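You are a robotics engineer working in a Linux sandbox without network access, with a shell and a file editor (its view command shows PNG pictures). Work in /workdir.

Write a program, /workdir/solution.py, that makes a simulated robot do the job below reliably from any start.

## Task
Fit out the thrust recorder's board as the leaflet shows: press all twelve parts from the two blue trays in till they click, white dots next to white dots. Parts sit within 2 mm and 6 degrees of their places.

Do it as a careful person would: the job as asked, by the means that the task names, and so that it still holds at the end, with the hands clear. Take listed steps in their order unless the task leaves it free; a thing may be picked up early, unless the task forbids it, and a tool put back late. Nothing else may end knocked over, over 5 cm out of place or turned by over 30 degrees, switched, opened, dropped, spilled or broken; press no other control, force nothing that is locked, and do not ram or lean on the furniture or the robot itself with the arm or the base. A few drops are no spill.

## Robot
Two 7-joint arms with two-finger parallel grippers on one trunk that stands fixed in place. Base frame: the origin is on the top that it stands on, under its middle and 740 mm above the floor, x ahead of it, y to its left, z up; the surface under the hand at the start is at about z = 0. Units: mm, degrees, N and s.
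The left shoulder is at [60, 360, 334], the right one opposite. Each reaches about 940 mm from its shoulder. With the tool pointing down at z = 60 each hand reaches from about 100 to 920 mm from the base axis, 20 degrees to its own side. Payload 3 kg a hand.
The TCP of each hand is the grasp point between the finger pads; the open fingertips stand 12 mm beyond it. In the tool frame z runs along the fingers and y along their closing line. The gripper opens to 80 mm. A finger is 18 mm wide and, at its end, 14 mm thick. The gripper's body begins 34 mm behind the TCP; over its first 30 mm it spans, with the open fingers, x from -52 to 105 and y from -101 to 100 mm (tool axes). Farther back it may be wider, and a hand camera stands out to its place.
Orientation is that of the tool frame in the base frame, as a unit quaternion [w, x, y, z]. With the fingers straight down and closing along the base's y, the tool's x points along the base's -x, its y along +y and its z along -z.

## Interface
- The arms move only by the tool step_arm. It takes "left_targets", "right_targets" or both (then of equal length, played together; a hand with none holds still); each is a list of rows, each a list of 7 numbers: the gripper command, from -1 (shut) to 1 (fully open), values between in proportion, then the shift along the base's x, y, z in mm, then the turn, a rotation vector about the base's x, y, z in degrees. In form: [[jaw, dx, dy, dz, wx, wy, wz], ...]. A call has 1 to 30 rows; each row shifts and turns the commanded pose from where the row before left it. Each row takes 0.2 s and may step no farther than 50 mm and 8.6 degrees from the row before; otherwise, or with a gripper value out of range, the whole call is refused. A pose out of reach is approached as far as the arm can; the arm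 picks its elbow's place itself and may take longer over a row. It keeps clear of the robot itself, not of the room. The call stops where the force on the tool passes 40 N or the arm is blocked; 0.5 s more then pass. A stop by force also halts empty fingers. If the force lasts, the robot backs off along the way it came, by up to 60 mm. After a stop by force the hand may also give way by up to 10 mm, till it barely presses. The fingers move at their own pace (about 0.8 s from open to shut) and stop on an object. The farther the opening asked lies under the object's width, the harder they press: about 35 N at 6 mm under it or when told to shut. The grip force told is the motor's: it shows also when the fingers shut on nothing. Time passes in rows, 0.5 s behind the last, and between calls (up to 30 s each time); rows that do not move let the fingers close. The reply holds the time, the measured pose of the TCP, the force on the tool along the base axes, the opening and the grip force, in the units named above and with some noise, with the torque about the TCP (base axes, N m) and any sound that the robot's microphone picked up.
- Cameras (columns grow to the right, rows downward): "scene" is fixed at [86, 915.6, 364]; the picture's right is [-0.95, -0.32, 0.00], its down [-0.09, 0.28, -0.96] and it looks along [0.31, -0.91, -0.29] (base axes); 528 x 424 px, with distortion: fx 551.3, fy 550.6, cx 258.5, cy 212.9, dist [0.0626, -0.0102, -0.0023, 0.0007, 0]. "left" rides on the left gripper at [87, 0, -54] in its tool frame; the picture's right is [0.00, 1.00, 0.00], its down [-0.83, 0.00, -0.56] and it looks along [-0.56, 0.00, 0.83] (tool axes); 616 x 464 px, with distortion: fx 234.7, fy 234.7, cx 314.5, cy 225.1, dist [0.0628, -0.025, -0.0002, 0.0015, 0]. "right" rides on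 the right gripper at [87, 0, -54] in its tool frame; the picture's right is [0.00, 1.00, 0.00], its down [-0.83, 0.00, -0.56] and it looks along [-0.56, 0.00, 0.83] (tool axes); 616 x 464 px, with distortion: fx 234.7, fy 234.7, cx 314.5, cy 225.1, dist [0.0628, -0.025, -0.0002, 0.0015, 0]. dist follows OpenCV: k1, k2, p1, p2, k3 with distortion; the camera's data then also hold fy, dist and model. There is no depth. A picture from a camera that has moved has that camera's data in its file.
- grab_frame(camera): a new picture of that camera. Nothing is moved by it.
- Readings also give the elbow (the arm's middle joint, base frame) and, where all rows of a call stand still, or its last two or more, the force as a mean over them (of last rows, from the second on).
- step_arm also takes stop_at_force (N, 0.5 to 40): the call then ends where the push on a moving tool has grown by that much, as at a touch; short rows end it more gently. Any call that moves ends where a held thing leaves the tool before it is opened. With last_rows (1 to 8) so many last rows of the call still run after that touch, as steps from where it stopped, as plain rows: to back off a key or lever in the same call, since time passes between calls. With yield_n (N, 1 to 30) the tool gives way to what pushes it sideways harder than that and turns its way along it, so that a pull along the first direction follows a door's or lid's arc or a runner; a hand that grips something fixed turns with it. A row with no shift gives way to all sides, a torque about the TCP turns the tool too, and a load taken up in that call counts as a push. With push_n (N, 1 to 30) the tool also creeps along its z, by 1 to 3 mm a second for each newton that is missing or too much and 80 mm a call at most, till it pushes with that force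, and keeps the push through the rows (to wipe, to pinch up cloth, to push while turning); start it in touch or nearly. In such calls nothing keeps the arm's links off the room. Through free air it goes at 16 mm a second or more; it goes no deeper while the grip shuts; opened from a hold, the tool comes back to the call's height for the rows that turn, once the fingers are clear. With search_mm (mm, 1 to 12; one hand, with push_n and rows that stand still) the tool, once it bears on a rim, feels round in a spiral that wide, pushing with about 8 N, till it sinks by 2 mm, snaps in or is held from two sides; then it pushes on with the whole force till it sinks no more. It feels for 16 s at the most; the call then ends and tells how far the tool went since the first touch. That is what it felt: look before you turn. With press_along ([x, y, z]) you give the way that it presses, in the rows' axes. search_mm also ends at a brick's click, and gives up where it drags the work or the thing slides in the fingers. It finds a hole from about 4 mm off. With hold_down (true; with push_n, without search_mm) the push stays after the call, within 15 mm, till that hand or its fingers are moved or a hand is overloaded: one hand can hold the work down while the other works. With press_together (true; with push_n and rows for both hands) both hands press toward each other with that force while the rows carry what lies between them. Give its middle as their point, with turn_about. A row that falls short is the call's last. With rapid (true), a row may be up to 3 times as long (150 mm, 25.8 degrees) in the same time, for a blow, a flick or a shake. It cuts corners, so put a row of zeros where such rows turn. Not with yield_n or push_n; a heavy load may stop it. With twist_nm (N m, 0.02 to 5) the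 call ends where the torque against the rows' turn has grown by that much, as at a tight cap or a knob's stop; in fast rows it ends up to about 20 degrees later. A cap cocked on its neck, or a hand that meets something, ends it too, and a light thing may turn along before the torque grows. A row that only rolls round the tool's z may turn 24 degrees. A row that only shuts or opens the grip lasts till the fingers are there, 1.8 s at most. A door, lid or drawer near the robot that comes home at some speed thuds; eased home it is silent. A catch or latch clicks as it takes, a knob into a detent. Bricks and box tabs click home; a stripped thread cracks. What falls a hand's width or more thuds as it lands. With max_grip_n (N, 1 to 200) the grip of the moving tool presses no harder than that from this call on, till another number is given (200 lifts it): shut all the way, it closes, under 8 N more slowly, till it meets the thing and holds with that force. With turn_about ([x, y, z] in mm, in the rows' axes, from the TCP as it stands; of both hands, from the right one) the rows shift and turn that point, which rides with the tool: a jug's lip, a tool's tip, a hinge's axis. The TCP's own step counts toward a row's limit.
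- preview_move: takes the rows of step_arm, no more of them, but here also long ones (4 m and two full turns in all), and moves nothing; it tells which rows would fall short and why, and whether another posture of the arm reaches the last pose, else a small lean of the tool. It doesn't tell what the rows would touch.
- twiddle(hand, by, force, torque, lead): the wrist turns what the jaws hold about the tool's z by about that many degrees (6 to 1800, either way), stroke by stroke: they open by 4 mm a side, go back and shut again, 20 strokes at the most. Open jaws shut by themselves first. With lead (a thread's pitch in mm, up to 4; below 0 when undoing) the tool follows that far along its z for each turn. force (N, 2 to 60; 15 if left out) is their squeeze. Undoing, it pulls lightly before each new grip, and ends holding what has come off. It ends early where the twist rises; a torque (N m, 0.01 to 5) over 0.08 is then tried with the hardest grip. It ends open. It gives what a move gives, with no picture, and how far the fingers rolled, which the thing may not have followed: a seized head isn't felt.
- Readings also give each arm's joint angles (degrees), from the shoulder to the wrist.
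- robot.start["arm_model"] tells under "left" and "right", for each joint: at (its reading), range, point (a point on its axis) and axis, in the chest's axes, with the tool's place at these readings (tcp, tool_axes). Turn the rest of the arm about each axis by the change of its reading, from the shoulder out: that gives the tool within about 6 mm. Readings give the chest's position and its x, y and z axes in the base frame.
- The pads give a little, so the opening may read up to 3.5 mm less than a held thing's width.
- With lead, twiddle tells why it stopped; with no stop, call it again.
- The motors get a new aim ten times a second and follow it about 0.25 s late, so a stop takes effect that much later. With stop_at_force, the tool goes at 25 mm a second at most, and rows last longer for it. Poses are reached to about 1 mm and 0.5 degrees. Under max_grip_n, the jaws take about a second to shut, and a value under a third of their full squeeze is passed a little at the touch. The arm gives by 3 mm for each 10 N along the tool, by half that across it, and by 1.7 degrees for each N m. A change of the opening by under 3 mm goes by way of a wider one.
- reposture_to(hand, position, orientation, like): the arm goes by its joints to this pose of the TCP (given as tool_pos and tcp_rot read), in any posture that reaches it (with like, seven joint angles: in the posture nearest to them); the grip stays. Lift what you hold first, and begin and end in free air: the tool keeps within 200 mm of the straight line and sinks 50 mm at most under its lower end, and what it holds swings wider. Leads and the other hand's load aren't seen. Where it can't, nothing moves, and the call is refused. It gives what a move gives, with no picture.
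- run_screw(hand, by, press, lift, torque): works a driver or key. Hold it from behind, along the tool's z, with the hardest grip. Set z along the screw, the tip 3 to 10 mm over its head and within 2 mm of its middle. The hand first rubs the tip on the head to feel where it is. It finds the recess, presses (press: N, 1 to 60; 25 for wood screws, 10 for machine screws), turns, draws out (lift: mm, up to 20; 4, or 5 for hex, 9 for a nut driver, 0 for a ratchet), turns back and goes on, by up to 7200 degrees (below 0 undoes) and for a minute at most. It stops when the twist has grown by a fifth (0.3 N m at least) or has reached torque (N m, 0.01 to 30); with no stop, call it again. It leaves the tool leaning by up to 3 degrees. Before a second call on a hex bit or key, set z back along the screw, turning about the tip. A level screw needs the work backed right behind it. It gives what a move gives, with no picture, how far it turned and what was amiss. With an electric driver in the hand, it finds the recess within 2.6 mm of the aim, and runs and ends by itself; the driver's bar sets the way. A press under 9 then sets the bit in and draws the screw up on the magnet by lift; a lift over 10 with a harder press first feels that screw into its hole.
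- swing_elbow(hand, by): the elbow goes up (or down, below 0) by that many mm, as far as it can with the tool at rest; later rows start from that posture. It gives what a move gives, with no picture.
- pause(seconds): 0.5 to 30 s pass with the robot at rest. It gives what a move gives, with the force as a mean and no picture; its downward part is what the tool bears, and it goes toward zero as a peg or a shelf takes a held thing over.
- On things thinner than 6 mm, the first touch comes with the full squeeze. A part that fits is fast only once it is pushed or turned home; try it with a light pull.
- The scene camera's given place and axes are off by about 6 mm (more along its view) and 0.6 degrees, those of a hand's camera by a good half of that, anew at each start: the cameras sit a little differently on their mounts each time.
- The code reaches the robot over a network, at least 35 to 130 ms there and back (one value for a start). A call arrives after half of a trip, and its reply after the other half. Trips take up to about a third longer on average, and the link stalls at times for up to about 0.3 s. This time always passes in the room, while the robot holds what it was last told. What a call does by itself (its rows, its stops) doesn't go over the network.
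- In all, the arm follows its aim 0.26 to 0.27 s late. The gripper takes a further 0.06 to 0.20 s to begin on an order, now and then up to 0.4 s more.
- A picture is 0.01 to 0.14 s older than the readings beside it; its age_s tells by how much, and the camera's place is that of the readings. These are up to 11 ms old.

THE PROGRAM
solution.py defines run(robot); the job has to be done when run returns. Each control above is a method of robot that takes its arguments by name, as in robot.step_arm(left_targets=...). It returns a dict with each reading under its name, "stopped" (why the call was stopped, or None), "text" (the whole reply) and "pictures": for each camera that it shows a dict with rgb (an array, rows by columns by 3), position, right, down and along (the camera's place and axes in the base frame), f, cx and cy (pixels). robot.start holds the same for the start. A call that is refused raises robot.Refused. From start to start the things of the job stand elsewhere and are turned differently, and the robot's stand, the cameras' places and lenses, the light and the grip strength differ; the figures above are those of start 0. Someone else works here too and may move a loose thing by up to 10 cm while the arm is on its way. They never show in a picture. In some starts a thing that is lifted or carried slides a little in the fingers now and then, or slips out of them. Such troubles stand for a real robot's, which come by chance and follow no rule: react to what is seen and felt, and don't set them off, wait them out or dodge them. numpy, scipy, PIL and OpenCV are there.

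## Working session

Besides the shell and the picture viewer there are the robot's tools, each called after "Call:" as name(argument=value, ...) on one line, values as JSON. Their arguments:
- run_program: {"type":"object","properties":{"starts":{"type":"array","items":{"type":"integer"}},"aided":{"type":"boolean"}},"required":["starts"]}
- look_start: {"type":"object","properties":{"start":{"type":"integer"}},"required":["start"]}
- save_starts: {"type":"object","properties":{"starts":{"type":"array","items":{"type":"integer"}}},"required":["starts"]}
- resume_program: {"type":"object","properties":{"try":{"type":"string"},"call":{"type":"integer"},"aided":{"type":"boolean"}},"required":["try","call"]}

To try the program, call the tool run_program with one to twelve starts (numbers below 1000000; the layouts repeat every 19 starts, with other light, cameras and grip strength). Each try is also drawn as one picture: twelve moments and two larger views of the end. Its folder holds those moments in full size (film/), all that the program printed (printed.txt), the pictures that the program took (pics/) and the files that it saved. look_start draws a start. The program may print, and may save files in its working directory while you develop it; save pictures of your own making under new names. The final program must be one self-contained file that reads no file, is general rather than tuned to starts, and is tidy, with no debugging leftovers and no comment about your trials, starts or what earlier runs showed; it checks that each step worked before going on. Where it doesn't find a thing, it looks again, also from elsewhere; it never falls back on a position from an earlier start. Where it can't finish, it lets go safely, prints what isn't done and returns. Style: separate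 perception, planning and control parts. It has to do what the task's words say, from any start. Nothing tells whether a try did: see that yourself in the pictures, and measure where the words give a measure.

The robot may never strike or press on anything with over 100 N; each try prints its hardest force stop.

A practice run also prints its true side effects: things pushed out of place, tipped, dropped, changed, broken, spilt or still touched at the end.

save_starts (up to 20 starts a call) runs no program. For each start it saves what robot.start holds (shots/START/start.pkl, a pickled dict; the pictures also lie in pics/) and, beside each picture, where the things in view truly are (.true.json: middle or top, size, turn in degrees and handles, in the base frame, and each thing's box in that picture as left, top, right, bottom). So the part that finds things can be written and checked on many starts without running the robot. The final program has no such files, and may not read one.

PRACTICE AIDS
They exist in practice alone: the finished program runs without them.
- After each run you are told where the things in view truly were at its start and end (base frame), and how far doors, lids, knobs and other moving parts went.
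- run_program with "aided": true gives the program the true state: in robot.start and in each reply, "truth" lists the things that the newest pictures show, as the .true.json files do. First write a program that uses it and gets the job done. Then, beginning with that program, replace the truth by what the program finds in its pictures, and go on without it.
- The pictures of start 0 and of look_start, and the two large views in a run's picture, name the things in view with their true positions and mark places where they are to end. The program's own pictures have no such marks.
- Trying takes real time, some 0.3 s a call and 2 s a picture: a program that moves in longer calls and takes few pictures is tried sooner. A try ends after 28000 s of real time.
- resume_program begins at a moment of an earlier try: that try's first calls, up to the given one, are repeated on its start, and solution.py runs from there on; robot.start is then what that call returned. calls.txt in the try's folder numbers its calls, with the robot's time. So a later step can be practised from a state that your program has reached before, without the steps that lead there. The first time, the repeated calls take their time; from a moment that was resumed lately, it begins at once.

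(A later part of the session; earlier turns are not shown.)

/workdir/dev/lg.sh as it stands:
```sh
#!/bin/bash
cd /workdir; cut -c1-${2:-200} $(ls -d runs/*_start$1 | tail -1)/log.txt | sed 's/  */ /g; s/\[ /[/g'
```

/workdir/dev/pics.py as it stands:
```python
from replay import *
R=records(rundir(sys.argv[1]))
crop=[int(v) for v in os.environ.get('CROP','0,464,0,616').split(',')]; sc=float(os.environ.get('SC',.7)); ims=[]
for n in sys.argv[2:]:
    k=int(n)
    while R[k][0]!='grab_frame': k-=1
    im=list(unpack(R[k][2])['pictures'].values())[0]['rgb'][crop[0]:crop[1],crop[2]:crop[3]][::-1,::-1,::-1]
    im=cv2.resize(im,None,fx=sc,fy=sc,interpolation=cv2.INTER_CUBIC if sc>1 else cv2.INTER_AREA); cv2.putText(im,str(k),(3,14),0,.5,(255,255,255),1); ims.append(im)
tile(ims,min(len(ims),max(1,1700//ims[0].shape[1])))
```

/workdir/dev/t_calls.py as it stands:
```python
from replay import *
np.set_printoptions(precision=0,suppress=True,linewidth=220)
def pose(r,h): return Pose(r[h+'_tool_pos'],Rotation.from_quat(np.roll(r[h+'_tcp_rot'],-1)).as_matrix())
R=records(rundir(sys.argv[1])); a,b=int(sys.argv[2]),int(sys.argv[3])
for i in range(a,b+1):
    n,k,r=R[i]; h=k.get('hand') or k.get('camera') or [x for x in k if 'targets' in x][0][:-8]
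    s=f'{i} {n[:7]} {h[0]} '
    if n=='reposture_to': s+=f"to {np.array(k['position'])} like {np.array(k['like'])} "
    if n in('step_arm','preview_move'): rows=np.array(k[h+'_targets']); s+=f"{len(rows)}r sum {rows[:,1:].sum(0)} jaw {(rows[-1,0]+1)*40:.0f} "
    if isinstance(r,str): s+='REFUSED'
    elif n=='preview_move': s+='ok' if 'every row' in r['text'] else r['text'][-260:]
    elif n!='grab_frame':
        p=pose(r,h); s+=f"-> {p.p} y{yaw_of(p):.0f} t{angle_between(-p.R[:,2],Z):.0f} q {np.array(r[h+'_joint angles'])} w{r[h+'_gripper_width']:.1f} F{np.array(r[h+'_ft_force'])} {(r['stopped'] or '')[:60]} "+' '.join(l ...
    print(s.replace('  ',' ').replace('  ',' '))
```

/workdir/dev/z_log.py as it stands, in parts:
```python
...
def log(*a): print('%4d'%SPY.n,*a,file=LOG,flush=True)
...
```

```bash
cd /workdir; cat dev/ho_make.py dev/ho_lib.py; ls dev/ho | wc -l; cat dev/ho_3.py; dev/lg.sh 117 200 | head -120
```

```text
from rv import *
import lib
KL={'BUZZER':BUZZER,'RELAY':RELAY,'MOTOR':PLUG,'POWER':PLUG,'FUSE':FUSE}
os.makedirs('ho',exist_ok=True)
for f in sorted(glob.glob('/workdir/runs/0[12]*/log.txt')):
    d=os.path.dirname(f); name=os.path.basename(d)
    if int(name[:3])<17: continue
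    L=[re.sub(r'\s+',' ',l).replace('[ ','[').strip() for l in open(f)]; cases=[]; lab=''
    for l in L:
        if '=====' in l: lab=l.split()[2]
        if 'fit_offered' in l and lab in KL and 'TRUE' in l: cases.append((lab,l))
    if not cases: continue
    try: r=Run(d)
    except Exception as e: print(name,'fail',e); continue
    for lab,l in cases:
        n=int(l.split()[0]); g=r.grabs(n-30,n)[-3:]; V=[r.view(k) for k in g]; kind=KL[lab]
        if V[0].hand==V[1].hand: print('odd',name,n); continue
        a=[np.array(x.split(),float) for x in re.findall(r'\[([^\]]*)\]',l)]
        T=[t for t in r.truth(g[0],n) if kind_of(t) is kind and t['centre'][2]>100]
        if not T: print('no truth',name,n); continue
        c=np.array(T[0]['centre']); prior=c+a[1]-a[0][:3]
        tool=V[2].tool@LOOK_CLOSE.inv(); w=V[0].width
        lines=[Y] if kind.is_round else [l_ for l_ in closing_lines(kind,Z) if abs(2*extent(kind,l_)-1-w)<2.2]
        best=None
        for line in lines:
            R=tool.R@hold_at(kind,Z,line,4).tool.R.T; p=Pose(c-R@kind.shape.middle,R)
            s=sum(k.marks(kind,p) for k in gather([v.unmasked() for v in V[1:]],c,kind.radius+3,()))
            if best is None or s>best[0]: best=(s,R)
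        if best is None: print('no line',name,n,w); continue
        R=best[1]
        for v in V: v.rgb=v.rgb.astype(np.float16); v.clear=v.whole
        pickle.dump(dict(kind=kind.name,V=[{k:(x.p,x.R) if isinstance(x,Pose) else x for k,x in v.__dict__.items()} for v in V],prior=(prior-R@kind.shape.middle,R),true=c,yaw=T[0]['yaw'],tilt=T[0]['tilt']),open(f'ho/{name}_{n}.pkl','wb'))
        print(name,n,lab,V[0].hand,'%.0f'%best[0],flush=True)
from lib import *
def cases(kinds=None):
    for f in sorted(glob.glob('/workdir/dev/ho/*.pkl')):
        if 'start60_978' in f or 'start59_1399' in f: continue
        d=load(f); kind=[k for k in KINDS if k.name==d['kind']][0]
        if kinds and kind not in kinds: continue
        V=[]
        for x in d['V']:
            v=View.__new__(View); v.__dict__.update({k:Pose(*a) if k in('tool','camera') else a for k,a in x.items()}); v.rgb=v.rgb.astype(np.float32); V.append(v)
        yield os.path.basename(f)[:-4],kind,V,Pose(*d['prior']),d['true']
def err(kind,pose,true,V): return (pose(kind.shape.middle)-true-.6*Z)@V[2].tool.R
48
from ho_lib import *
S=(1.,1.,0.,0.,0.,0.)
E=collections.defaultdict(list)
for name,kind,V,p0,true in cases():
    if kind is BUZZER: p0=p0@best_roll(kind,gather(V[1:],true,kind.radius+3,()),p0)
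    for off in(0,3,-3):
        ray=unit(true-V[0].camera.p); p=p0.shifted(off*ray); s=slid_to_fit(kind,V[1:],p,ray,6); ax=least_turn(Z,ray)
        Q=[s,fit_part(kind,V,s,[2,2,.2,1.5,1.5,1.5],S,ax),fit_part(kind,V[1:],s,[2,2,.2,1.5,1.5,1.5],S,ax),fit_part(kind,V[1:],s,[1,1,.4,1.5,1.5,1.5],S,ax)]
        E[kind.name,off].append([err(kind,q,true,V)[[0,2]] for q in Q])
for k,v in E.items(): print(k,len(v),'rms',*np.sqrt((np.array(v)**2).mean(0)).round(1),'max',*abs(np.array(v)).max(0).round(1))
 8 make_safe done 
 19 search_board 0.41 [334. -77. 0.] -84 
 19 search_board 0.36 [341. -76. 0.] -84 
 49 stop row 8 (right hand): the force on the tool passed its limit at 40 N (the readings are from after the stop)
 51 feel_table_height 0.50 
 51 calibrate 6 views [93.53 2.96 -59.64] [-26.82 -26.97 86.9 ] board [338.24 -72.65 0.42] -83.6 misfit 0.81 (19s)
 89 stop row 8 (left hand): TOUCH
 91 feel_table_height 0.50 
 91 calibrate 6 views [81.51 -0.02 -48.92] [-26.93 -26.8 86.65] board [338.11 -72.36 0.37] -83.5 misfit 1.17 (15s)
 102 swing [2. -2. 1. 133. 1. 84. 2.] off [15. -0. -15. 0. -0. -0. 0.] 
 128 follow_board True 0.42 [0.6 -0.7 -0. -0.2] 
 128 note_all leaflet [464. -59. 0.] trays [[315.0, -315.0], [316.0, 195.0]]
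 rela[202, -83] ampl[234, 229] ampl[199, -193] ampl[307, 212] curr[265, -322] knob[265, -395] ampl[172, -16] cloc[178, -41] proc[392, 181] fuse[266, -442] knob[420, 235] disp[198, 44] ampl[216, 2
 128 ===== THRUST t=176 cpu=66
 133 recognise 1v amplifier [233.7 228.3 10.8] y-22 up[-0. 0. 1.] low5.5 s5.5 m0.16 TRUE d[-0.3 0.3 1.8] dyaw -0 tilt 0 
 139 recognise 2v amplifier [233.6 228.4 9.7] y-22 up[-0. 0. 1.] low4.4 s4.9 m0.15 TRUE d[-0.4 0.4 0.7] dyaw 0 tilt 0 (4s)
 145 pick right [233.7 228.4 22.1] y-202 t0 in part [0. 0. 17.7] open 28 cost 0.0
 146 refit 3v [0. 0. 0. -0.1] s5.1 TRUE d[-0.3 0.4 0.8] dyaw 0 tilt 0 
 151 ease_in short 0.5 off [0.2 -0.5 -0.5] F [-0.1 0.1 -0.4] 
 153 grip w 18.4/20.0 F [0.9 0. 1. ] 
 160 fit_grip [-0. -0. -0.3 -0. -0.1 0.3] marks [277, 73] TRUE d[-0.1 0.4 -1.1] dyaw -0 tilt 1 
 160 follow_board True 0.46 [-0.7 0.5 -0. 0.1] 
 174 heard: snap
 175 press True h0.4 [374.1 0.1 38. ] y-263 t0 6.9/-0 5.8/2 4.7/3 4.4/4 3.8/5 2.8/6 2.7/8 2.1/8 0.4/8 0.4/3 side [-0.2 -0.1] F [-0. -0.] 
 178 refit 1v [0.3 0.2 0. 0.5] s3.7 TRUE d[0.5 0.1 0.3] dyaw -0 tilt 0 
 178 ===== TORQUE t=262 cpu=79
 188 recognise 1v amplifier [198.4 -190.8 6.1] y54 up[-0. -0. 1.] low0.7 s5.6 m0.16 TRUE d[0.4 0.2 1.1] dyaw 0 tilt 0 
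 191 recognise 2v amplifier [198.4 -190.8 5.8] y54 up[-0. -0. 1.] low0.4 s4.9 m0.17 TRUE d[0.4 0.2 0.8] dyaw 0 tilt 0 (5s)
 194 pick left [198.4 -190.8 18.1] y-36 t0 in part [0. 0. 17.7] open 38 cost 0.5
 195 refit 3v [0. -0. 0. 0.] s4.6 TRUE d[0.4 0.1 0.8] dyaw 0 tilt 0 
 201 ease_in short 0.1 off [1.2 -0. -0.1] F [0.1 0.3 -0.6] 
 203 grip w 28.5/30.0 F [-0.2 0.5 0.9] 
 210 fit_grip [0. 0.3 0.2 0.1 0. 0.2] marks [258, 49] TRUE d[-0.1 0.2 -0.4] dyaw -0 tilt 0 
 210 follow_board True 0.46 [0.1 0. 0. 0.1] 
 224 heard: snap
 226 press True h0.1 [379.6 -45.4 37.9] y-173 t0 7.2/-0 6.1/1 5.2/2 4.4/4 4.0/4 3.2/6 2.7/8 2.0/10 0.9/7 0.1/9 0.1/1 side [-0.3 0.6] F [-2. 0.] 
 229 refit 1v [-0.2 -0.5 0. 0.1] s2.6 TRUE d[0.2 -0.2 0.3] dyaw -0 tilt 0 
 229 ===== FUSE t=337 cpu=92
 239 recognise 1v fuse [268.2 -439.6 11.9] y53 up[-0. 0. 1.] low3.3 s4.7 m0.21 TRUE d[0.2 0.4 2.9] dyaw -180 tilt 0 
 242 recognise 2v fuse [268.5 -439.7 8.3] y53 up[0. -0. 1.] low-0.3 s3.8 m0.25 TRUE d[0.5 0.3 -0.7] dyaw 180 tilt 0 
 242 recognise 2v knob [266.2 -394.8 12. ] y-12 up[-0. 0. 1.] low4.7 s1.6 m0.88 TRUE d[0.2 -0.8 -0. ] dyaw 146 tilt 0 (5s)
 245 stop row 4 (right hand): the arm was blocked (arm near the robot's body)
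 245 !!! SETBACK in try_travel the right hand did not get where it was sent (stopped in row 4 (right hand): the arm was blocked (arm near the robot's body); the commanded pose is now the measured one)
 250 make_safe done 
 283 follow_board True 0.45 [0.2 -0.1 -0. 0.1] 
 283 note_all leaflet [465. -60. 0.] trays [[316.0, -315.0], [315.0, 195.0]]
 rela[202, -83] ampl[307, 213] curr[265, -323] knob[265, -396] ampl[172, -15] cloc[178, -41] proc[392, 183] fuse[268, -441] knob[418, 235] disp[198, 45] fuse[300, -578]? fuse[370, -582]? rela[186
 283 ===== FUSE t=401 cpu=117
 291 recognise 1v fuse [267.7 -439.6 15.8] y53 up[-0. 0. 1.] low7.2 s4.5 m0.26 TRUE d[-0.3 0.4 6.8] dyaw -180 tilt 0 
 294 recognise 2v fuse [268.3 -439.6 8.6] y53 up[0. -0. 1.] low-0.0 s3.9 m0.26 TRUE d[0.3 0.4 -0.4] dyaw 180 tilt 0 
 294 recognise 2v knob [266.1 -395.2 12.5] y-2 up[0. -0. 1.] low5.2 s1.6 m0.87 TRUE d[0.1 -1.2 0.5] dyaw 156 tilt 0 
 303 pick left [264.9 -444.1 21.8] y-127 t22 in part [-5.6 0. 21.5] open 13 cost 4.1
 304 refit 1v [0.3 0.3 -0.1 1.6] s2.5 TRUE d[0.7 0.7 -0.2] dyaw -179 tilt 0 
 310 ease_in short -0.4 off [1.2 -0.4 -0. ] F [0.3 0.3 0.2] 
 312 grip w 4.0/5.0 F [0.3 0.3 -0.1] 
 317 REFUSED reposture_to it found no way there; nothing moved
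 319 REFUSED reposture_to it found no way there; nothing moved
 324 fit_grip [-0. 0.2 -0.1 0. -0. 0.1] marks [0, 0] TRUE d[1.2 -0. -0.5] dyaw 180 tilt 1 
 326 stop row 7 (left hand): TOUCH
 328 put_down [311. 134. 13.] 
 328 ===== FUSE t=483 cpu=127
 333 recognise 1v fuse [313.2 132.9 6.5] y-83 up[-0. 1. 0.] low4.0 s3.3 m0.41 TRUE d[0.2 -0.1 0.5] dyaw 0 tilt 87 
 336 recognise 2v fuse [313.2 133. 6.6] y-82 up[-0. 1. 0.] low4.1 s3.3 m0.37 TRUE d[0.2 0. 0.6] dyaw 1 tilt 87 
 343 pick left [320.4 134. 17.2] y-172 t0 in part [0. 10.4 1.3] open 27 cost 0.0
 344 refit 3v [-0.1 0. 0.1 0. ] s3.8 TRUE d[0.1 0. 0.9] dyaw 1 tilt 87 
 347 ease_in short 0.3 off [0.5 -0.4 -0.3] F [0.2 -0.5 -0.1] 
 349 grip w 17.0/19.0 F [-0.6 -0.5 -0.3] 
 350 hand_over [400. 0. 140.] [400. -16.9 156.9] y90 t45
 357 fit_grip [-0. -0.1 -6.1 -0.1 0.1 -1.3] marks [0, 0] TRUE d[0.8 0.3 -6.6] dyaw 1 tilt 42 
 367 fit_offered [0.2 6. -2.3 2. 2.5 -0.1] facing 0 dot 0 TRUE d[0.8 11. 1.6] dyaw 1 tilt 42 
 371 stop row 3 (right hand): TOUCH (hand on the other arm)
 372 ease_in short 5.2 off [0.7 0.2 -5.2] F [0.5 1. 0. ] 
 372 !!! SETBACK in hand_over the right hand met something before the fuse
 380 fit_grip [0. 0.4 5.9 -0. -0.1 0.3] marks [0, 0] TRUE d[0.1 -0.2 -0.5] dyaw 2 tilt 87 
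 382 stop row 5 (left hand): TOUCH
 384 put_down [331. 134. 7.] 
 390 make_safe done 
 423 follow_board True 0.44 [0.1 -0.4 -0.1 -0.2] 
 423 note_all leaflet [464. -57. 0.] trays [[315.0, -316.0], [315.0, 195.0]]
 rela[202, -83] ampl[307, 213] curr[265, -321] knob[265, -395] cloc[178, -41] ampl[172, -15] fuse[331, 130] knob[418, 235] disp[198, 45] proc[392, 181] curr[253, -333]? rela[187, -77]? disp[172, 
 423 ===== FUSE t=602 cpu=149
 428 recognise 1v fuse [330.1 133.6 12.1] y5 up[0. 1. 0.] low9.6 s3.6 m0.39 TRUE d[0.1 -0.4 6.1] dyaw 0 tilt 87 
 431 recognise 2v fuse [329.8 134.3 6.1] y5 up[0. 1. 0.] low3.6 s1.7 m0.42 TRUE d[-0.2 0.3 0.1] dyaw 0 tilt 87 
 442 pick left [329.2 141.6 17.1] y-85 t0 in part [0. 10.4 1.3] open 27 cost 0.0
 443 refit 1v [0.3 -0.4 0. -0.2] s2.3 TRUE d[0.1 -0.1 0.7] dyaw 0 tilt 87 
 449 ease_in short 0.4 off [-0.3 0.3 -0.4] F [-0.1 -0.3 -0.6] 
 451 grip w 17.2/19.0 F [0.8 -0.7 -1.1] 
 452 hand_over [400. 0. 140.] [400. -16.9 156.9] y90 t45
 459 fit_grip [-0. -0.1 -6.1 -0. 0.1 -1.4] marks [0, 0] TRUE d[-0.3 0.5 -6.5] dyaw 1 tilt 42 
 468 fit_offered [0.4 6. -2.4 -6.8 0.7 1.6] facing 0 dot 0 TRUE d[1.1 11.1 3. ] dyaw 3 tilt 42 
 471 stop row 3 (right hand): TOUCH (hand on the other arm)
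 472 ease_in short 6.3 off [-0.1 1.8 -6.3] F [-0.4 -0.2 0.3] 
 472 !!! SETBACK in hand_over the right hand met something before the fuse
 480 fit_grip [0. 0.3 6. 0. -0.1 0.2] marks [0, 0] TRUE d[0.5 0.5 -0.8] dyaw 2 tilt 87 
 482 stop row 5 (left hand): TOUCH
 484 put_down [330. 134. 7.] 
 490 make_safe done 
 499 swing [2. -2. 1. 133. 2. 84. 2.] off [15. -0. -15. -0. -0. -0. 1.] 
 525 follow_board True 0.45 [0.1 -0.4 -0. 0. ] 
 525 note_all leaflet [464. -59. 0.] trays [[315.0, -315.0], [315.0, 195.0]]
 rela[202, -83] ampl[307, 214] curr[265, -322] knob[265, -395] ampl[172, -16] cloc[178, -41] proc[392, 182] fuse[331, 131] knob[418, 236] disp[198, 46] knob[604, 517]? rela[187, -77]? curr[253, -
 525 ===== FUSE t=740 cpu=173
 530 recognise 1v fuse [329.5 133.5 8.9] y5 up[0. 1. 0.] low6.4 s3.9 m0.39 TRUE d[-0.5 0.5 2.9] dyaw -0 tilt 87 
 533 recognise 2v fuse [329.4 133.9 6.2] y5 up[0. 1. 0.] low3.7 s1.7 m0.41 TRUE d[-0.6 0.9 0.2] dyaw 0 tilt 87 
 545 pick left [328.7 141.1 17.1] y-85 t0 in part [0. 10.4 1.3] open 27 cost 0.0
 546 refit 1v [0.2 -0.3 0. -0. ] s2.6 TRUE d[-0.4 0.6 0.7] dyaw 0 tilt 87 
 552 ease_in short -1.0 off [-0.7 0.3 1. ] F [0.2 0. -0.4] 
 554 grip w 17.0/19.0 F [-0.9 0.5 0.8] 
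 555 hand_over [400. 0. 140.] [400. -16.9 156.9] y90 t45
 562 fit_grip [-0. 0. -5.5 -0. 0.2 -1.4] marks [0, 0] TRUE d[0.1 0.5 -6.5] dyaw 2 tilt 42 
 571 fit_offered [0.2 5.6 -3. 1.4 0.3 0.4] facing 0 dot 0 TRUE d[0.8 10. 1.4] dyaw 1 tilt 42 
 577 stop row 3 (right hand): TOUCH (hand on the other arm)
 578 ease_in short 5.5 off [-0. 0.4 -5.5] F [0.1 0. 0.9] 
 578 !!! SETBACK in hand_over the right hand met something before the fuse
 586 fit_grip [0. 0.2 5.7 0. -0.1 0.1] marks [0, 0] TRUE d[0.4 0.1 -0.4] dyaw 1 tilt 87 
 588 stop row 6 (left hand): TOUCH
 590 put_down [330. 134. 7.] 
 596 make_safe done 
 629 follow_board True 0.44 [-0.1 1.1 -0.1 0.1] 
 629 note_all leaflet [465. -60. 0.] trays [[315.0, -315.0], [315.0, 194.0]]
```

```bash
cd /workdir/dev; export OMP_NUM_THREADS=1; python3 t_calls.py 117 44 51; cat lib.py | head -60; cat replay.py; SC=1 python3 pics.py 117 357 363 367
```

```text
44 grab_fr r 
45 step_ar r 2r sum [0. 0. 0. 0. 0. 0.] jaw 0 -> [333. -48. 94.] y-270 t15 q [ 48. 10. 2. 145. -16. 37. -26.] w0.2 F[ 0. 0. -1.] 
46 preview r 3r sum [ -0. -16. -58. 15. 0. 6.] jaw 0 ok
47 step_ar r 4r sum [ -0. -16. -16. 15. 0. 6.] jaw 0 -> [333. -63. 78.] y-264 t0 q [ 41. 9. 6. 155. -5. 15. -45.] w0.2 F[-0. -0. -1.] 
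48 step_ar r 3r sum [ -0. -1. -26. 0. 0. -0.] jaw 0 -> [333. -63. 53.] y-264 t0 q [ 41. 14. 5. 154. -6. 11. -44.] w0.2 F[-0. -1. 0.] 
49 step_ar r 8r sum [ 0. 0. -22. 0. 0. 0.] jaw 0 -> [333. -63. 37.] y-264 t0 q [ 42. 18. 4. 153. -7. 9. -44.] w2.5 F[ 0. 0. -0.] stopped in row 8 (right hand): the force on the tool passed 
50 step_ar r 2r sum [0. 0. 0. 0. 0. 0.] jaw 0 -> [333. -63. 37.] y-264 t0 q [ 42. 18. 4. 153. -7. 9. -44.] w0.0 F[ 0. -0. 1.] 
51 step_ar r 6r sum [ 0. -0. 42. 0. 0. 0.] jaw 0 -> [333. -63. 79.] y-264 t0 q [ 39. 9. 7. 155. -4. 16. -46.] w0.0 F[-0. 0. -0.] 
import glob,pickle,os,sys,time,json
for _f in sorted(glob.glob('/workdir/src/[a-y]_*.py')): exec(compile(open(_f).read(),_f,'exec'))
np.set_printoptions(precision=2,suppress=True,linewidth=170)
def load(f): return pickle.load(open(f,'rb'))
def tile(ims,cols,out='/workdir/dev/v.png'):
    h=max(i.shape[0] for i in ims); w=max(i.shape[1] for i in ims)
    ims=[cv2.copyMakeBorder(i,0,h-i.shape[0],0,w-i.shape[1],0) for i in ims]
    while len(ims)%cols: ims.append(ims[0]*0)
    cv2.imwrite(out,np.vstack([np.hstack(ims[i:i+cols]) for i in range(0,len(ims),cols)]))
def overlay(patch,pose,px=220,text='',lines=True):
    im=np.clip(patch.image[...,::-1]*255,0,255).astype(np.uint8)
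    im=cv2.resize(im,None,fx=4,fy=4,interpolation=cv2.INTER_CUBIC)
    if lines and pose is not None:
        c=patch.draw(pose,4); e=(c!=np.roll(c,1,0))|(c!=np.roll(c,1,1)); im[e]=(255,0,255)
    s=px/max(im.shape[:2]); im=np.ascontiguousarray(cv2.resize(im,None,fx=s,fy=s,interpolation=cv2.INTER_AREA)[::-1,::-1])
    cv2.putText(im,text,(2,11),0,.38,(255,255,255),1); return im
def mounts(run): return {h:(Pose(m[0],m[1]),Pose(m[2],m[3])) for h,m in load(f'{run}/mounts.pkl').items()}
def getview(f,mount=None):
    d=load(f); h=d['hand']
    v=View(d['pic'],mount or mounts(os.path.dirname(f))[h][0]); v.tool=v.told@Pose(*d['eye']).inv(); v.truth=d['truth']; v.hand=h; v.width=d['width']
    v.clear&=~grow(v.outline(Shape(finger_solids(d['width'])+HAND_SOLIDS[:1]),v.tool),4); return v
def u8(im): return np.ascontiguousarray(np.clip(im[...,::-1]*255,0,255).astype(np.uint8))
KN={'amplifier':AMPLIFIER,'current':CURRENT,'processor':PROCESSOR,'clock':CLOCK,'display':DISPLAY,'relay':RELAY,'buzzer':BUZZER,'terminal':PLUG,'fuse':FUSE,'menu':KNOB}
def fitfile(f):
    n,p,R=load(f); return [k for k in KINDS if k.name==n][0],Pose(p,R)
"""replay(run, upto) re-runs the present code on a recorded try; gives the Fitter at that call."""
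import lib
lib.REPLAY=True
exec(compile(open('/workdir/dev/z_log.py').read(),'z_log','exec'),lib.__dict__)
from lib import *
class _S: n=0; truth=[]; t=0
lib.SPY=_S(); lib.LOG=open(os.devnull,'w')
class Done(BaseException): pass
def records(run):
    R=[]
    with open(run+'/rec.pkl','rb') as f:
        while True:
            try: R.append(pickle.load(f))
            except EOFError: return R
def unpack(r): return {**r,'pictures':{c:{**p,'rgb':cv2.imdecode(p['rgb'],1)} for c,p in r['pictures'].items()}}
def rundir(s): return s if '/' in str(s) else sorted(glob.glob(f'/workdir/runs/*_start{s}'))[-1]
class Fake:
    class Refused(Exception): pass
    def __init__(s,run,upto): s.R=records(rundir(run)); s.start=unpack(s.R[0][2]); s.i=0; s.upto=upto
    def __getattr__(s,n):
        def f(**k):
            s.i+=1
            if s.i>s.upto or s.i>=len(s.R): raise Done
            if s.R[s.i][0]!=n: print('DIVERGED at',s.i,n,s.R[s.i][0]); raise Done
            r=s.R[s.i][2]
            if isinstance(r,str): raise s.Refused(r)
            return unpack(r)
        return f
def replay(run,upto=10**9,quiet=True):
    lib.SPY=Spy(Fake(run,upto)); f=Fitter(lib.SPY)
    if not quiet: lib.LOG=sys.stdout
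    try: f.work()
    except Done: pass
    return f
def grabbed(run,mount):
    """all views of a recorded run, by call number"""
    R=records(rundir(run)); st=unpack(R[0][2]); V={}; rd=dict(st)
    class Rb:
        start=st
        def grab_frame(s,camera): return s.r
    rb=Rb(); A={h:Arm(rb,h,rd) for h in SHOULDERS}
    for h in A: A[h].mount=mount[h]
    class Lazy(dict):
        def __missing__(s,n):
            k=n
            while R[k][0]!='step_arm': k-=1
            rd.update(R[k][2]); rb.r=unpack(R[n][2]); v=A[R[n][1]['camera']].look(); v.truth=rb.r.get('truth'); v.width=A[v.hand].width; return v
    return Lazy(),R
def logged(run):
    import re
    L=[l for l in open(rundir(run)+'/log.txt') if ' calibrate ' in l]; R=records(rundir(run)); M={}; B={}
    for l in L:
        a=[np.array(x.split(),float) for x in re.findall(r'\[([^\]]*)\]',l)]; n=int(l.split()[0])
        while R[n][0]!='grab_frame': n-=1
        h=R[n][1]['camera']; M[h]=Pose(a[0],rot(a[1])); B[h]=Pose(a[2],rot(Z*float(l.split(']')[-1].split()[0])))
    return M,B
```

View /workdir/dev/v.png

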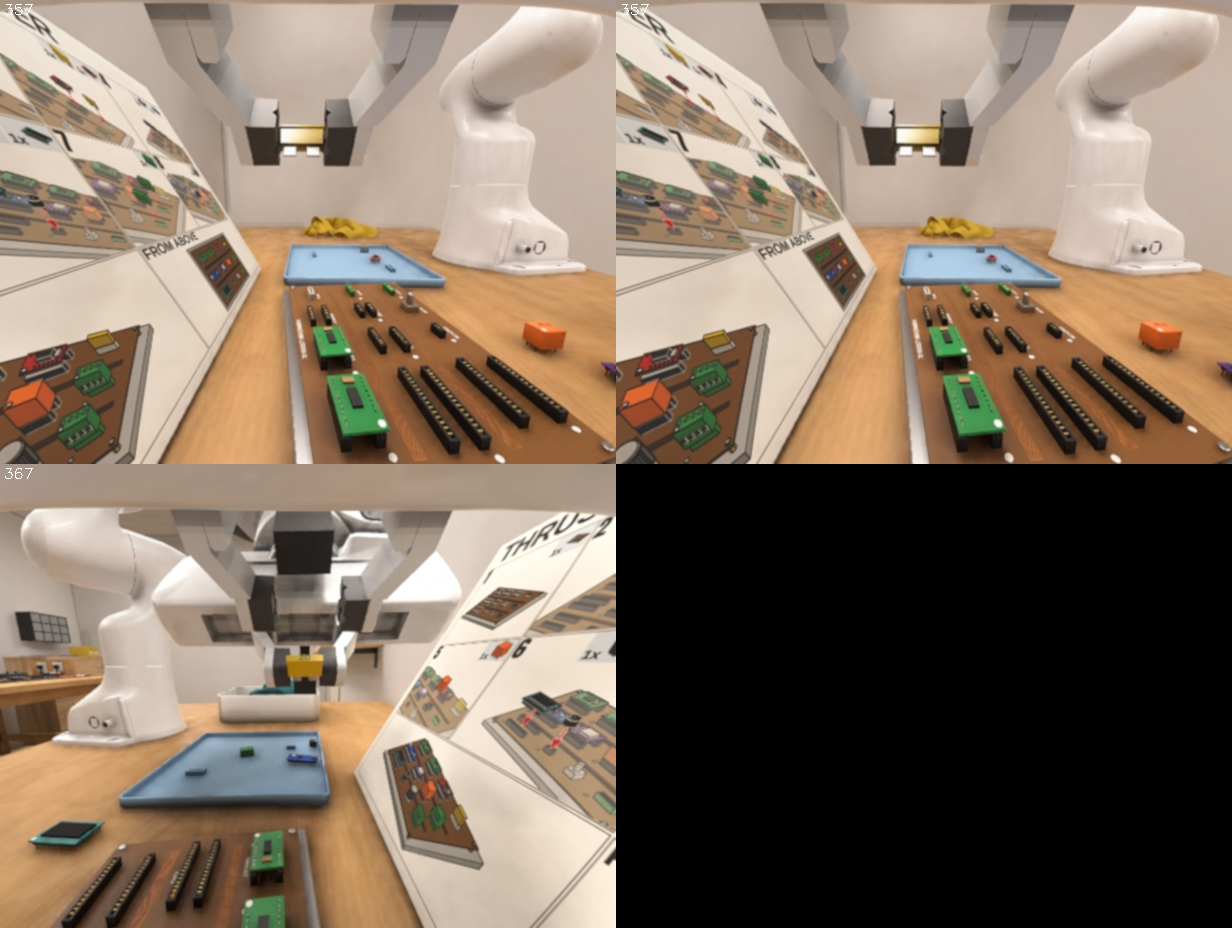

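```bash
cd /workdir/dev; cat > fg_stat.py <<'E'
import glob,re,numpy as np,collections
S=collections.defaultdict(list)
for f in sorted(glob.glob('/workdir/runs/0[12]*/log.txt')):
    name=f.split('/')[-2]
    if int(name[:3])<19: continue
    lab='';ctx=''
    for l in open(f):
        l=re.sub(r'\s+',' ',l).replace('[ ','[').strip()
        if '=====' in l: lab=l.split()[2]
        if ' pick ' in l: ctx='pick'
        if 'hand_over [' in l: ctx='giver'
        if 'fit_offered' in l: ctx='taker'
        if ' fit_grip ' in l and 'TRUE' in l:
            a=[np.array(x.split(),float) for x in re.findall(r'\[([^\],]*)\]',l)]
            e=a[-1]; S[lab,ctx].append(np.abs(e).max())
            if np.abs(e).max()>2.3: print(name,lab,ctx,l[:130])
for k,v in sorted(S.items()): print(k,len(v),'%.1f'%np.median(v),sum(np.array(v)>2.3))
E
python3 fg_stat.py; ls
```

```text
019_start58 CURRENT pick 385 fit_grip [-4.2 -0.1 -0. 0.1 -0.1 0.2] marks [121, 33] TRUE d[-3.9 0.5 0.4] dyaw 0 tilt 0
019_start59 RELAY pick 991 fit_grip [2.8 -0. 0. -0. 0.2 0.3] marks [320, -162] TRUE d[2.1 -0.5 -2.9] dyaw -0 tilt 1
019_start59 RELAY pick 994 fit_grip [-0.1 -0. 0. -0. 0.1 0.3] marks [330, -220] TRUE d[2. 0.3 -2.8] dyaw -0 tilt 1
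019_start59 RELAY pick 1006 fit_grip [0.2 -0. 0. -0. 0.2 0.1] marks [312, -141] TRUE d[2.1 -0.6 -2.9] dyaw -1 tilt 1
019_start59 RELAY pick 1022 fit_grip [0.1 0. 0. -0. 0.1 0.1] marks [401, -198] TRUE d[2.5 -0.1 -3.2] dyaw -1 tilt 0
019_start59 MOTOR giver 1389 fit_grip [-9.1 0.7 -0. -0.2 -0.4 -2.3] marks [-655, 0] TRUE d[-13.1 1. -2.8] dyaw 2 tilt 48
019_start59 MOTOR taker 1407 fit_grip [0.1 -0.6 -0. -0.1 -0.6 -1.2] marks [-640, 0] TRUE d[-12.8 0.4 -3.1] dyaw 3 tilt 93
019_start60 BUZZER giver 968 fit_grip [-1.9 0.3 0. 0. 0.4 -1.9] marks [0, 0] TRUE d[-1.9 0.7 -5.1] dyaw -179 tilt 87
019_start60 BUZZER taker 988 fit_grip [1.9 -0.3 0. 0. 0. -0.1] marks [0, 0] TRUE d[-0.5 -0.2 -5. ] dyaw -169 tilt 3
019_start60 BUZZER taker 1133 fit_grip [6.5 -0. 0. 0. -0.1 -0.2] marks [-245, -224] TRUE d[9.4 -0. 0.1] dyaw 8 tilt 3
019_start60 BUZZER taker 1136 fit_grip [0. -0.2 -0. 0.1 -0.2 -0.1] marks [-250, -268] TRUE d[9.5 -1. 0.3] dyaw 7 tilt 4
019_start60 BUZZER taker 1160 fit_grip [0. -0.2 -0. 0.1 -0.1 -0.5] marks [-255, -252] TRUE d[9.7 -0.5 -0.3] dyaw 8 tilt 4
019_start60 BUZZER taker 1187 fit_grip [-0.5 0.2 0. 0.1 0.2 -0. ] marks [-255, -224] TRUE d[7.8 -0.3 1.9] dyaw 9 tilt 25
019_start60 BUZZER pick 1266 fit_grip [1. -0.4 0. 0.1 0.3 -0. ] marks [-145, 48] TRUE d[-2. -0.1 -2.6] dyaw 18 tilt 17
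019_start64 MOTOR taker 790 fit_grip [1.6 -0. 0. -0. 0.2 0. ] marks [-19, -1121] TRUE d[1.8 -1. -2.4] dyaw -1 tilt 1
019_start68 BUZZER pick 701 fit_grip [-7.9 -0.1 -0. 0.1 -0.2 -0.3] marks [101, -92] TRUE d[-7.1 -0.1 4.6] dyaw 1 tilt 12
019_start68 BUZZER pick 801 fit_grip [-8.1 0.8 -0. -0. 0.1 -1.2] marks [-22, 180] TRUE d[-9.6 1.1 4.6] dyaw -64 tilt 32
019_start68 BUZZER pick 804 fit_grip [0.4 -0. 0. 0. 0.1 -1.3] marks [-93, 95] TRUE d[-8.9 0.7 4.8] dyaw -63 tilt 32
019_start68 BUZZER pick 836 fit_grip [-4.5 -0.3 0. -0.1 0.4 -0.4] marks [7, 6] TRUE d[-14.2 0.6 8.7] dyaw -61 tilt 20
019_start68 BUZZER giver 916 fit_grip [-3.2 0. 0. -0. 0.2 1.3] marks [0, 0] TRUE d[-2.4 -0.4 0.6] dyaw -22 tilt 45
019_start68 BUZZER taker 944 fit_grip [3.2 0. 0. 0.1 0. -1.7] marks [310, -98] TRUE d[3. 0.3 -3.4] dyaw -8 tilt 2
019_start68 BUZZER taker 947 fit_grip [0.1 0.1 0. 0. 0. -1.9] marks [327, -63] TRUE d[2.8 0. -3.7] dyaw -6 tilt 2
019_start68 MOTOR taker 1162 fit_grip [3.7 -0. 0. -0. 0.3 0. ] marks [44, -1057] TRUE d[3.3 0.2 -3.3] dyaw -0 tilt 2
019_start68 MOTOR taker 1165 fit_grip [-0. 0. 0. -0. 0.3 -0.1] marks [114, -1096] TRUE d[2.6 -0.5 -2.9] dyaw -0 tilt 2
019_start70 MOTOR taker 707 fit_grip [2.3 0. 0. 0.1 0.3 0.6] marks [-92, -772] TRUE d[4. 0. -3.1] dyaw -0 tilt 1
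019_start70 MOTOR taker 730 fit_grip [-0.4 0.1 0. 0.1 0.2 0.2] marks [-77, -813] TRUE d[3.1 0.5 -3. ] dyaw -1 tilt 1
019_start70 MOTOR taker 752 fit_grip [-0.3 0.1 0. -0. 0. -0.4] marks [269, -707] TRUE d[2.2 0.2 -3.3] dyaw -0 tilt 1
019_start75 CPU pick 596 fit_grip [2.8 -0.3 0. -0. 0. -0.2] marks [0, 23] TRUE d[3. -0. -3.1] dyaw 0 tilt 0
019_start75 DISPLAY pick 926 fit_grip [6.1 -0.1 0. 0. 0. -0. ] marks [317, -115] TRUE d[4. -0.5 -3.6] dyaw 0 tilt 0
020_start82 FUSE pick 400 fit_grip [-0. -0. -7.3 -0. -0.3 0.1] marks [0, 0] TRUE d[-0.2 0. -7. ] dyaw 0 tilt 87
021_start106 THRUST pick 174 fit_grip [0.5 0.1 -0.9 -0. -0. 0.1] marks [439, -213] TRUE d[4. 0.2 -3. ] dyaw -0 tilt 2
021_start106 TORQUE pick 258 fit_grip [-5.6 0.2 5.7 0.7 0. -0.7] marks [377, -160] TRUE d[-6. 0.2 4.9] dyaw 1 tilt 0
023_start116 FUSE giver 311 fit_grip [-0. -0.3 -6.1 -0.1 0.1 -0.7] marks [0, 0] TRUE d[0.5 -0.7 -6.8] dyaw 1 tilt 43
023_start116 FUSE taker 333 fit_grip [-0. 0.2 -4.7 -0. -0.1 0.1] marks [0, 0] TRUE d[0.4 -0.5 -11.4] dyaw 1 tilt 87
023_start117 FUSE giver 357 fit_grip [-0. -0.1 -6.1 -0.1 0.1 -1.3] marks [0, 0] TRUE d[0.8 0.3 -6.6] dyaw 1 tilt 42
023_start117 FUSE giver 459 fit_grip [-0. -0.1 -6.1 -0. 0.1 -1.4] marks [0, 0] TRUE d[-0.3 0.5 -6.5] dyaw 1 tilt 42
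023_start117 FUSE giver 562 fit_grip [-0. 0. -5.5 -0. 0.2 -1.4] marks [0, 0] TRUE d[0.1 0.5 -6.5] dyaw 2 tilt 42
023_start117 FUSE giver 665 fit_grip [-0. -0. -5.9 -0. 0.2 -1.3] marks [0, 0] TRUE d[0.6 0.4 -6.1] dyaw 1 tilt 42
023_start117 FUSE giver 761 fit_grip [-0. 0. -5.8 -0. 0.2 -1.6] marks [0, 0] TRUE d[0.5 0.5 -6. ] dyaw 1 tilt 42
023_start117 FUSE taker 785 fit_grip [-0. -0. -6.1 0. 0.2 0.3] marks [0, 0] TRUE d[0.1 0.1 -12.3] dyaw 1 tilt 87
023_start117 FUSE giver 866 fit_grip [-0. -0.2 -6.2 -0.1 0.2 -1.5] marks [0, 0] TRUE d[0.5 0. -6.8] dyaw 1 tilt 42
023_start117 FUSE taker 890 fit_grip [-0. 0. -6.3 0. 0.1 -0.3] marks [0, 0] TRUE d[0.8 0.3 -13.2] dyaw 2 tilt 87
023_start117 FUSE giver 969 fit_grip [-0. -0.3 -5.6 -0. 0. -1.5] marks [0, 0] TRUE d[-0.5 -0.1 -6.2] dyaw 1 tilt 43
023_start117 FUSE giver 1070 fit_grip [-0. 0. -5.7 0. 0.1 -1.2] marks [0, 0] TRUE d[0.4 -0.1 -6. ] dyaw 1 tilt 43
023_start117 FUSE taker 1095 fit_grip [-0. -0.4 4. 0.1 0. -0.6] marks [0, 0] TRUE d[-4. -0.3 2.6] dyaw -0 tilt 1
023_start117 FUSE taker 1098 fit_grip [-0. -0. 0.1 0.1 0. -0.3] marks [0, 0] TRUE d[-4.6 0. 3.2] dyaw -0 tilt 1
023_start118 CLOCK pick 776 fit_grip [-4.6 0.4 -0. 0.1 -0. 0. ] marks [-154, -111] TRUE d[-4.6 0.3 2.1] dyaw 0 tilt 8
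023_start118 CLOCK pick 779 fit_grip [-0. -0. 0. 0.1 -0. 0.1] marks [-160, -102] TRUE d[-4.6 0.1 1.6] dyaw 0 tilt 8
023_start118 CLOCK pick 994 fit_grip [-6.8 0.2 -0. 0. -0.1 -0. ] marks [-165, -85] TRUE d[-7.5 0.8 3.4] dyaw -0 tilt 11
023_start118 CLOCK pick 997 fit_grip [-0. 0.1 -0. 0.1 -0.1 -0.1] marks [-188, -116] TRUE d[-7.2 -0.1 3. ] dyaw 0 tilt 11
023_start120 FUSE pick 248 fit_grip [-0. -0.1 -7.9 0. -0.4 0.2] marks [0, 0] TRUE d[-0.4 0.1 -8.7] dyaw 0 tilt 87
023_start120 FUSE giver 287 fit_grip [-0. 0.1 -6. 0. -0. -0.4] marks [0, 0] TRUE d[-0.7 0.1 -6.6] dyaw 1 tilt 42
023_start120 FUSE taker 315 fit_grip [0. -0.3 7.2 0.1 0.1 -0.1] marks [0, 0] TRUE d[-3.5 -0.6 3.7] dyaw -1 tilt 5
023_start120 FUSE taker 318 fit_grip [0. -0.1 0. 0.1 0.1 -0.2] marks [0, 0] TRUE d[-3.9 -0.1 3.5] dyaw -0 tilt 4
023_start120 FUSE taker 339 fit_grip [-6.5 -0.3 0. 0. 0.1 -0.7] marks [0, 0] TRUE d[-10.6 -0.2 -3.3] dyaw 0 tilt 5
023_start120 FUSE taker 342 fit_grip [0.1 -0.5 0. -0. 0. -0.3] marks [0, 0] TRUE d[-10.1 -0.9 -3.4] dyaw 0 tilt 5
023_start120 FUSE taker 366 fit_grip [0.1 -0. 7. -0. 0.1 0.4] marks [0, 0] TRUE d[-4.5 -0.3 3.7] dyaw 0 tilt 4
023_start120 FUSE taker 369 fit_grip [0. -0. -0. -0. 0.1 0.1] marks [0, 0] TRUE d[-3.8 -0.3 3.2] dyaw 0 tilt 4
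023_start123 FUSE giver 396 fit_grip [-0. 0.5 -6.3 -0. 0. -1.1] marks [0, 0] TRUE d[-0.4 0.4 -6.1] dyaw 1 tilt 42
023_start123 FUSE giver 501 fit_grip [-0. 0.5 -6.3 -0. -0. -0.7] marks [0, 0] TRUE d[0.5 0.5 -6.4] dyaw 0 tilt 42
023_start123 FUSE giver 606 fit_grip [-0. 0.6 -6.1 -0.1 0. -0.7] marks [0, 0] TRUE d[0.6 0.4 -6.4] dyaw 1 tilt 42
023_start123 FUSE taker 631 fit_grip [-0. 0. -3.6 -0. 0.1 0.2] marks [0, 0] TRUE d[-4.3 -0.5 -8.7] dyaw -1 tilt 2
023_start123 FUSE taker 634 fit_grip [-0. -0.1 -2. 0. 0. 0.1] marks [0, 0] TRUE d[-4.5 0.2 -10.5] dyaw -1 tilt 2
023_start123 FUSE taker 648 fit_grip [-5. -0. 0. 0. 0.1 -0.1] marks [0, 0] TRUE d[-9.5 -0.6 -3.6] dyaw -0 tilt 1
023_start123 FUSE taker 651 fit_grip [-5.1 -0.3 0. 0.1 -0.1 0.2] marks [0, 0] TRUE d[-14.2 -0.2 -3.7] dyaw -1 tilt 1
023_start123 FUSE taker 654 fit_grip [-5.3 -0.7 0. 0.1 0. -0.3] marks [0, 0] TRUE d[-19.7 -0.8 -3.7] dyaw -1 tilt 1
023_start123 FUSE taker 657 fit_grip [-5.6 -0.7 0. 0.1 -0. -0.3] marks [0, 0] TRUE d[-24.5 -1.4 -3.7] dyaw -0 tilt 1
023_start123 FUSE taker 679 fit_grip [0. -0.1 7.4 -0. -0. 0.4] marks [0, 0] TRUE d[-4.1 0.2 3.6] dyaw 0 tilt 1
023_start123 FUSE taker 682 fit_grip [0. -0. -0.2 0. -0.1 0.1] marks [0, 0] TRUE d[-4.2 0.4 3.1] dyaw -0 tilt 1
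023_start123 FUSE taker 707 fit_grip [-0. 0.1 0.2 0. 0.1 0. ] marks [0, 0] TRUE d[-3.8 -0.4 3.5] dyaw 0 tilt 2
023_start123 FUSE giver 781 fit_grip [-0. 0.5 -6.2 -0. -0. -0.8] marks [0, 0] TRUE d[-0.2 0.8 -6.1] dyaw 1 tilt 42
023_start123 FUSE taker 807 fit_grip [0. 0.3 6.8 -0. 0. 0.1] marks [0, 0] TRUE d[-6.5 0.3 5.3] dyaw -2 tilt 4
023_start123 FUSE taker 810 fit_grip [0. -0. 0.1 -0.1 -0. 0.1] marks [0, 0] TRUE d[-6.5 0.5 5.6] dyaw -2 tilt 4
023_start123 FUSE taker 832 fit_grip [0. 0.3 6.8 -0. 0. -0.1] marks [0, 0] TRUE d[-6.3 0.3 6.2] dyaw -2 tilt 4
023_start123 FUSE taker 835 fit_grip [0. -0. 0.1 -0. -0. 0.1] marks [0, 0] TRUE d[-6.6 0. 5.6] dyaw -3 tilt 4
023_start123 FUSE taker 851 fit_grip [0. 0.3 6.8 -0. 0. 0. ] marks [0, 0] TRUE d[-5.8 0.4 6.1] dyaw -2 tilt 4
023_start123 FUSE taker 854 fit_grip [0. -0.1 -0.1 -0.1 -0. -0.2] marks [0, 0] TRUE d[-6.6 0. 6. ] dyaw -2 tilt 4
023_start123 FUSE taker 876 fit_grip [0. 0. -0.6 -0. 0.2 -0.5] marks [0, 0] TRUE d[-6.5 0.1 5.1] dyaw -1 tilt 4
023_start124 FUSE pick 417 fit_grip [-0. 0.1 -7.3 -0.1 -0.1 -0. ] marks [0, 0] TRUE d[-0.4 -0.2 -7.7] dyaw 80 tilt 88
023_start124 FUSE pick 440 fit_grip [-0. 0.1 -7. -0. -0. -0.4] marks [0, 0] TRUE d[0. 0.1 -7.1] dyaw 73 tilt 88
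023_start124 FUSE pick 472 fit_grip [-0. 0. -7.6 -0. -0.1 -0. ] marks [0, 0] TRUE d[-0. 0.1 -7.3] dyaw 40 tilt 88
023_start124 FUSE pick 543 fit_grip [-0. 0.1 -7.2 -0. -0.1 -0.3] marks [0, 0] TRUE d[-0.3 0.4 -7. ] dyaw 16 tilt 88
023_start125 TORQUE pick 248 fit_grip [-4.1 0.4 4.2 0.3 0.1 -0.3] marks [395, -183] TRUE d[-3.9 0.3 3.7] dyaw 1 tilt 0
('BUZZER', 'giver') 5 1.8 2
('BUZZER', 'pick') 38 0.9 5
('BUZZER', 'taker') 10 4.3 7
('CLOCK', 'giver') 1 0.4 0
('CLOCK', 'pick') 63 0.8 4
('CLOCK', 'taker') 1 1.7 0
('CPU', 'pick') 34 0.7 1
('CURRENT', 'pick') 44 0.6 1
('DISPLAY', 'pick') 26 0.6 1
('FUSE', 'giver') 32 1.4 14
('FUSE', 'pick') 36 0.6 6
('FUSE', 'taker') 52 3.8 27
('MENU', 'pick') 20 1.1 0
('MOTOR', 'giver') 22 0.9 1
('MOTOR', 'pick') 9 0.6 0
('MOTOR', 'taker') 26 1.4 7
('POWER', 'giver') 20 0.7 0
('POWER', 'pick') 9 0.7 0
('POWER', 'taker') 19 1.2 0
('RELAY', 'pick') 34 0.6 4
('THRUST', 'pick') 50 0.7 1
('TORQUE', 'pick') 41 0.5 2
a.log
b.log
b1.txt
b2.txt
ba0.py
ba1.py
base.py
bench.py
bfit.log
bfit.py
boardA.png
boardB.png
boardC.png
bz.pkl
bz1.py
bz_2.py
bz_3.py
bz_4.py
bz_data.py
bz_lib.py
c9.json
cal0.py
cal4.pkl
cals.pkl
cam.py
ch1.py
ch2.py
ch3.py
closefits.pkl
col.py
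col2.py
colours.pkl
crops.py
dump
ed.py
fg_stat.py
grips0.pkl
held.py
held019.pkl
ho
ho_1.py
ho_2.py
ho_3.py
ho_lib.py
ho_make.py
ho_v.py
kin.py
leafL0.png
leafL1.png
leafL2.png
leafL3.png
leafR0.png
leafR1.png
lg.sh
lib.py
m1.txt
m2.txt
mfit.py
mfit2.log
mfit2.py
mfit3.py
mk.sh
mock.py
old.py
parts_fit.pkl
pics.py
rec.txt
replay.py
rv.py
scenes.png
show.py
swf.npy
swf2.npy
swf4.npy
swings.pkl
t_9.py
t_9b.py
t_9c.py
t_9d.py
t_9e.py
t_a.py
t_b.py
t_b2.py
t_b3.py
t_b4.py
t_b5.py
t_b6.py
t_b7.py
t_b8.py
t_c.py
t_c2.py
t_cal.py
t_calls.py
t_dump.py
t_e.py
t_f.py
t_fit.py
t_g.py
t_grip.py
t_h.py
t_h2.py
t_ho.py
t_ho2.py
t_i.py
t_j.py
t_k.py
t_l.py
t_m.py
t_n.py
t_o.py
t_one.py
t_p.py
t_pl2.py
t_plan.py
t_q.py
t_r.py
t_rec.py
t_ref.py
t_ref2.py
t_ref3.py
t_ref4.py
t_s.py
t_s2.py
t_stop.py
t_sur.py
t_sv.py
t_sv2.py
t_u.py
t_v.py
t_wb.py
t_x.py
t_z.py
tab.py
tab.txt
v.png
v1.png
v2.png
x_1.py
x_2.py
x_common.py
x_data.py
x_rep.py
z_askew.py
z_focus.py
z_log.py
z_probe9.py
```

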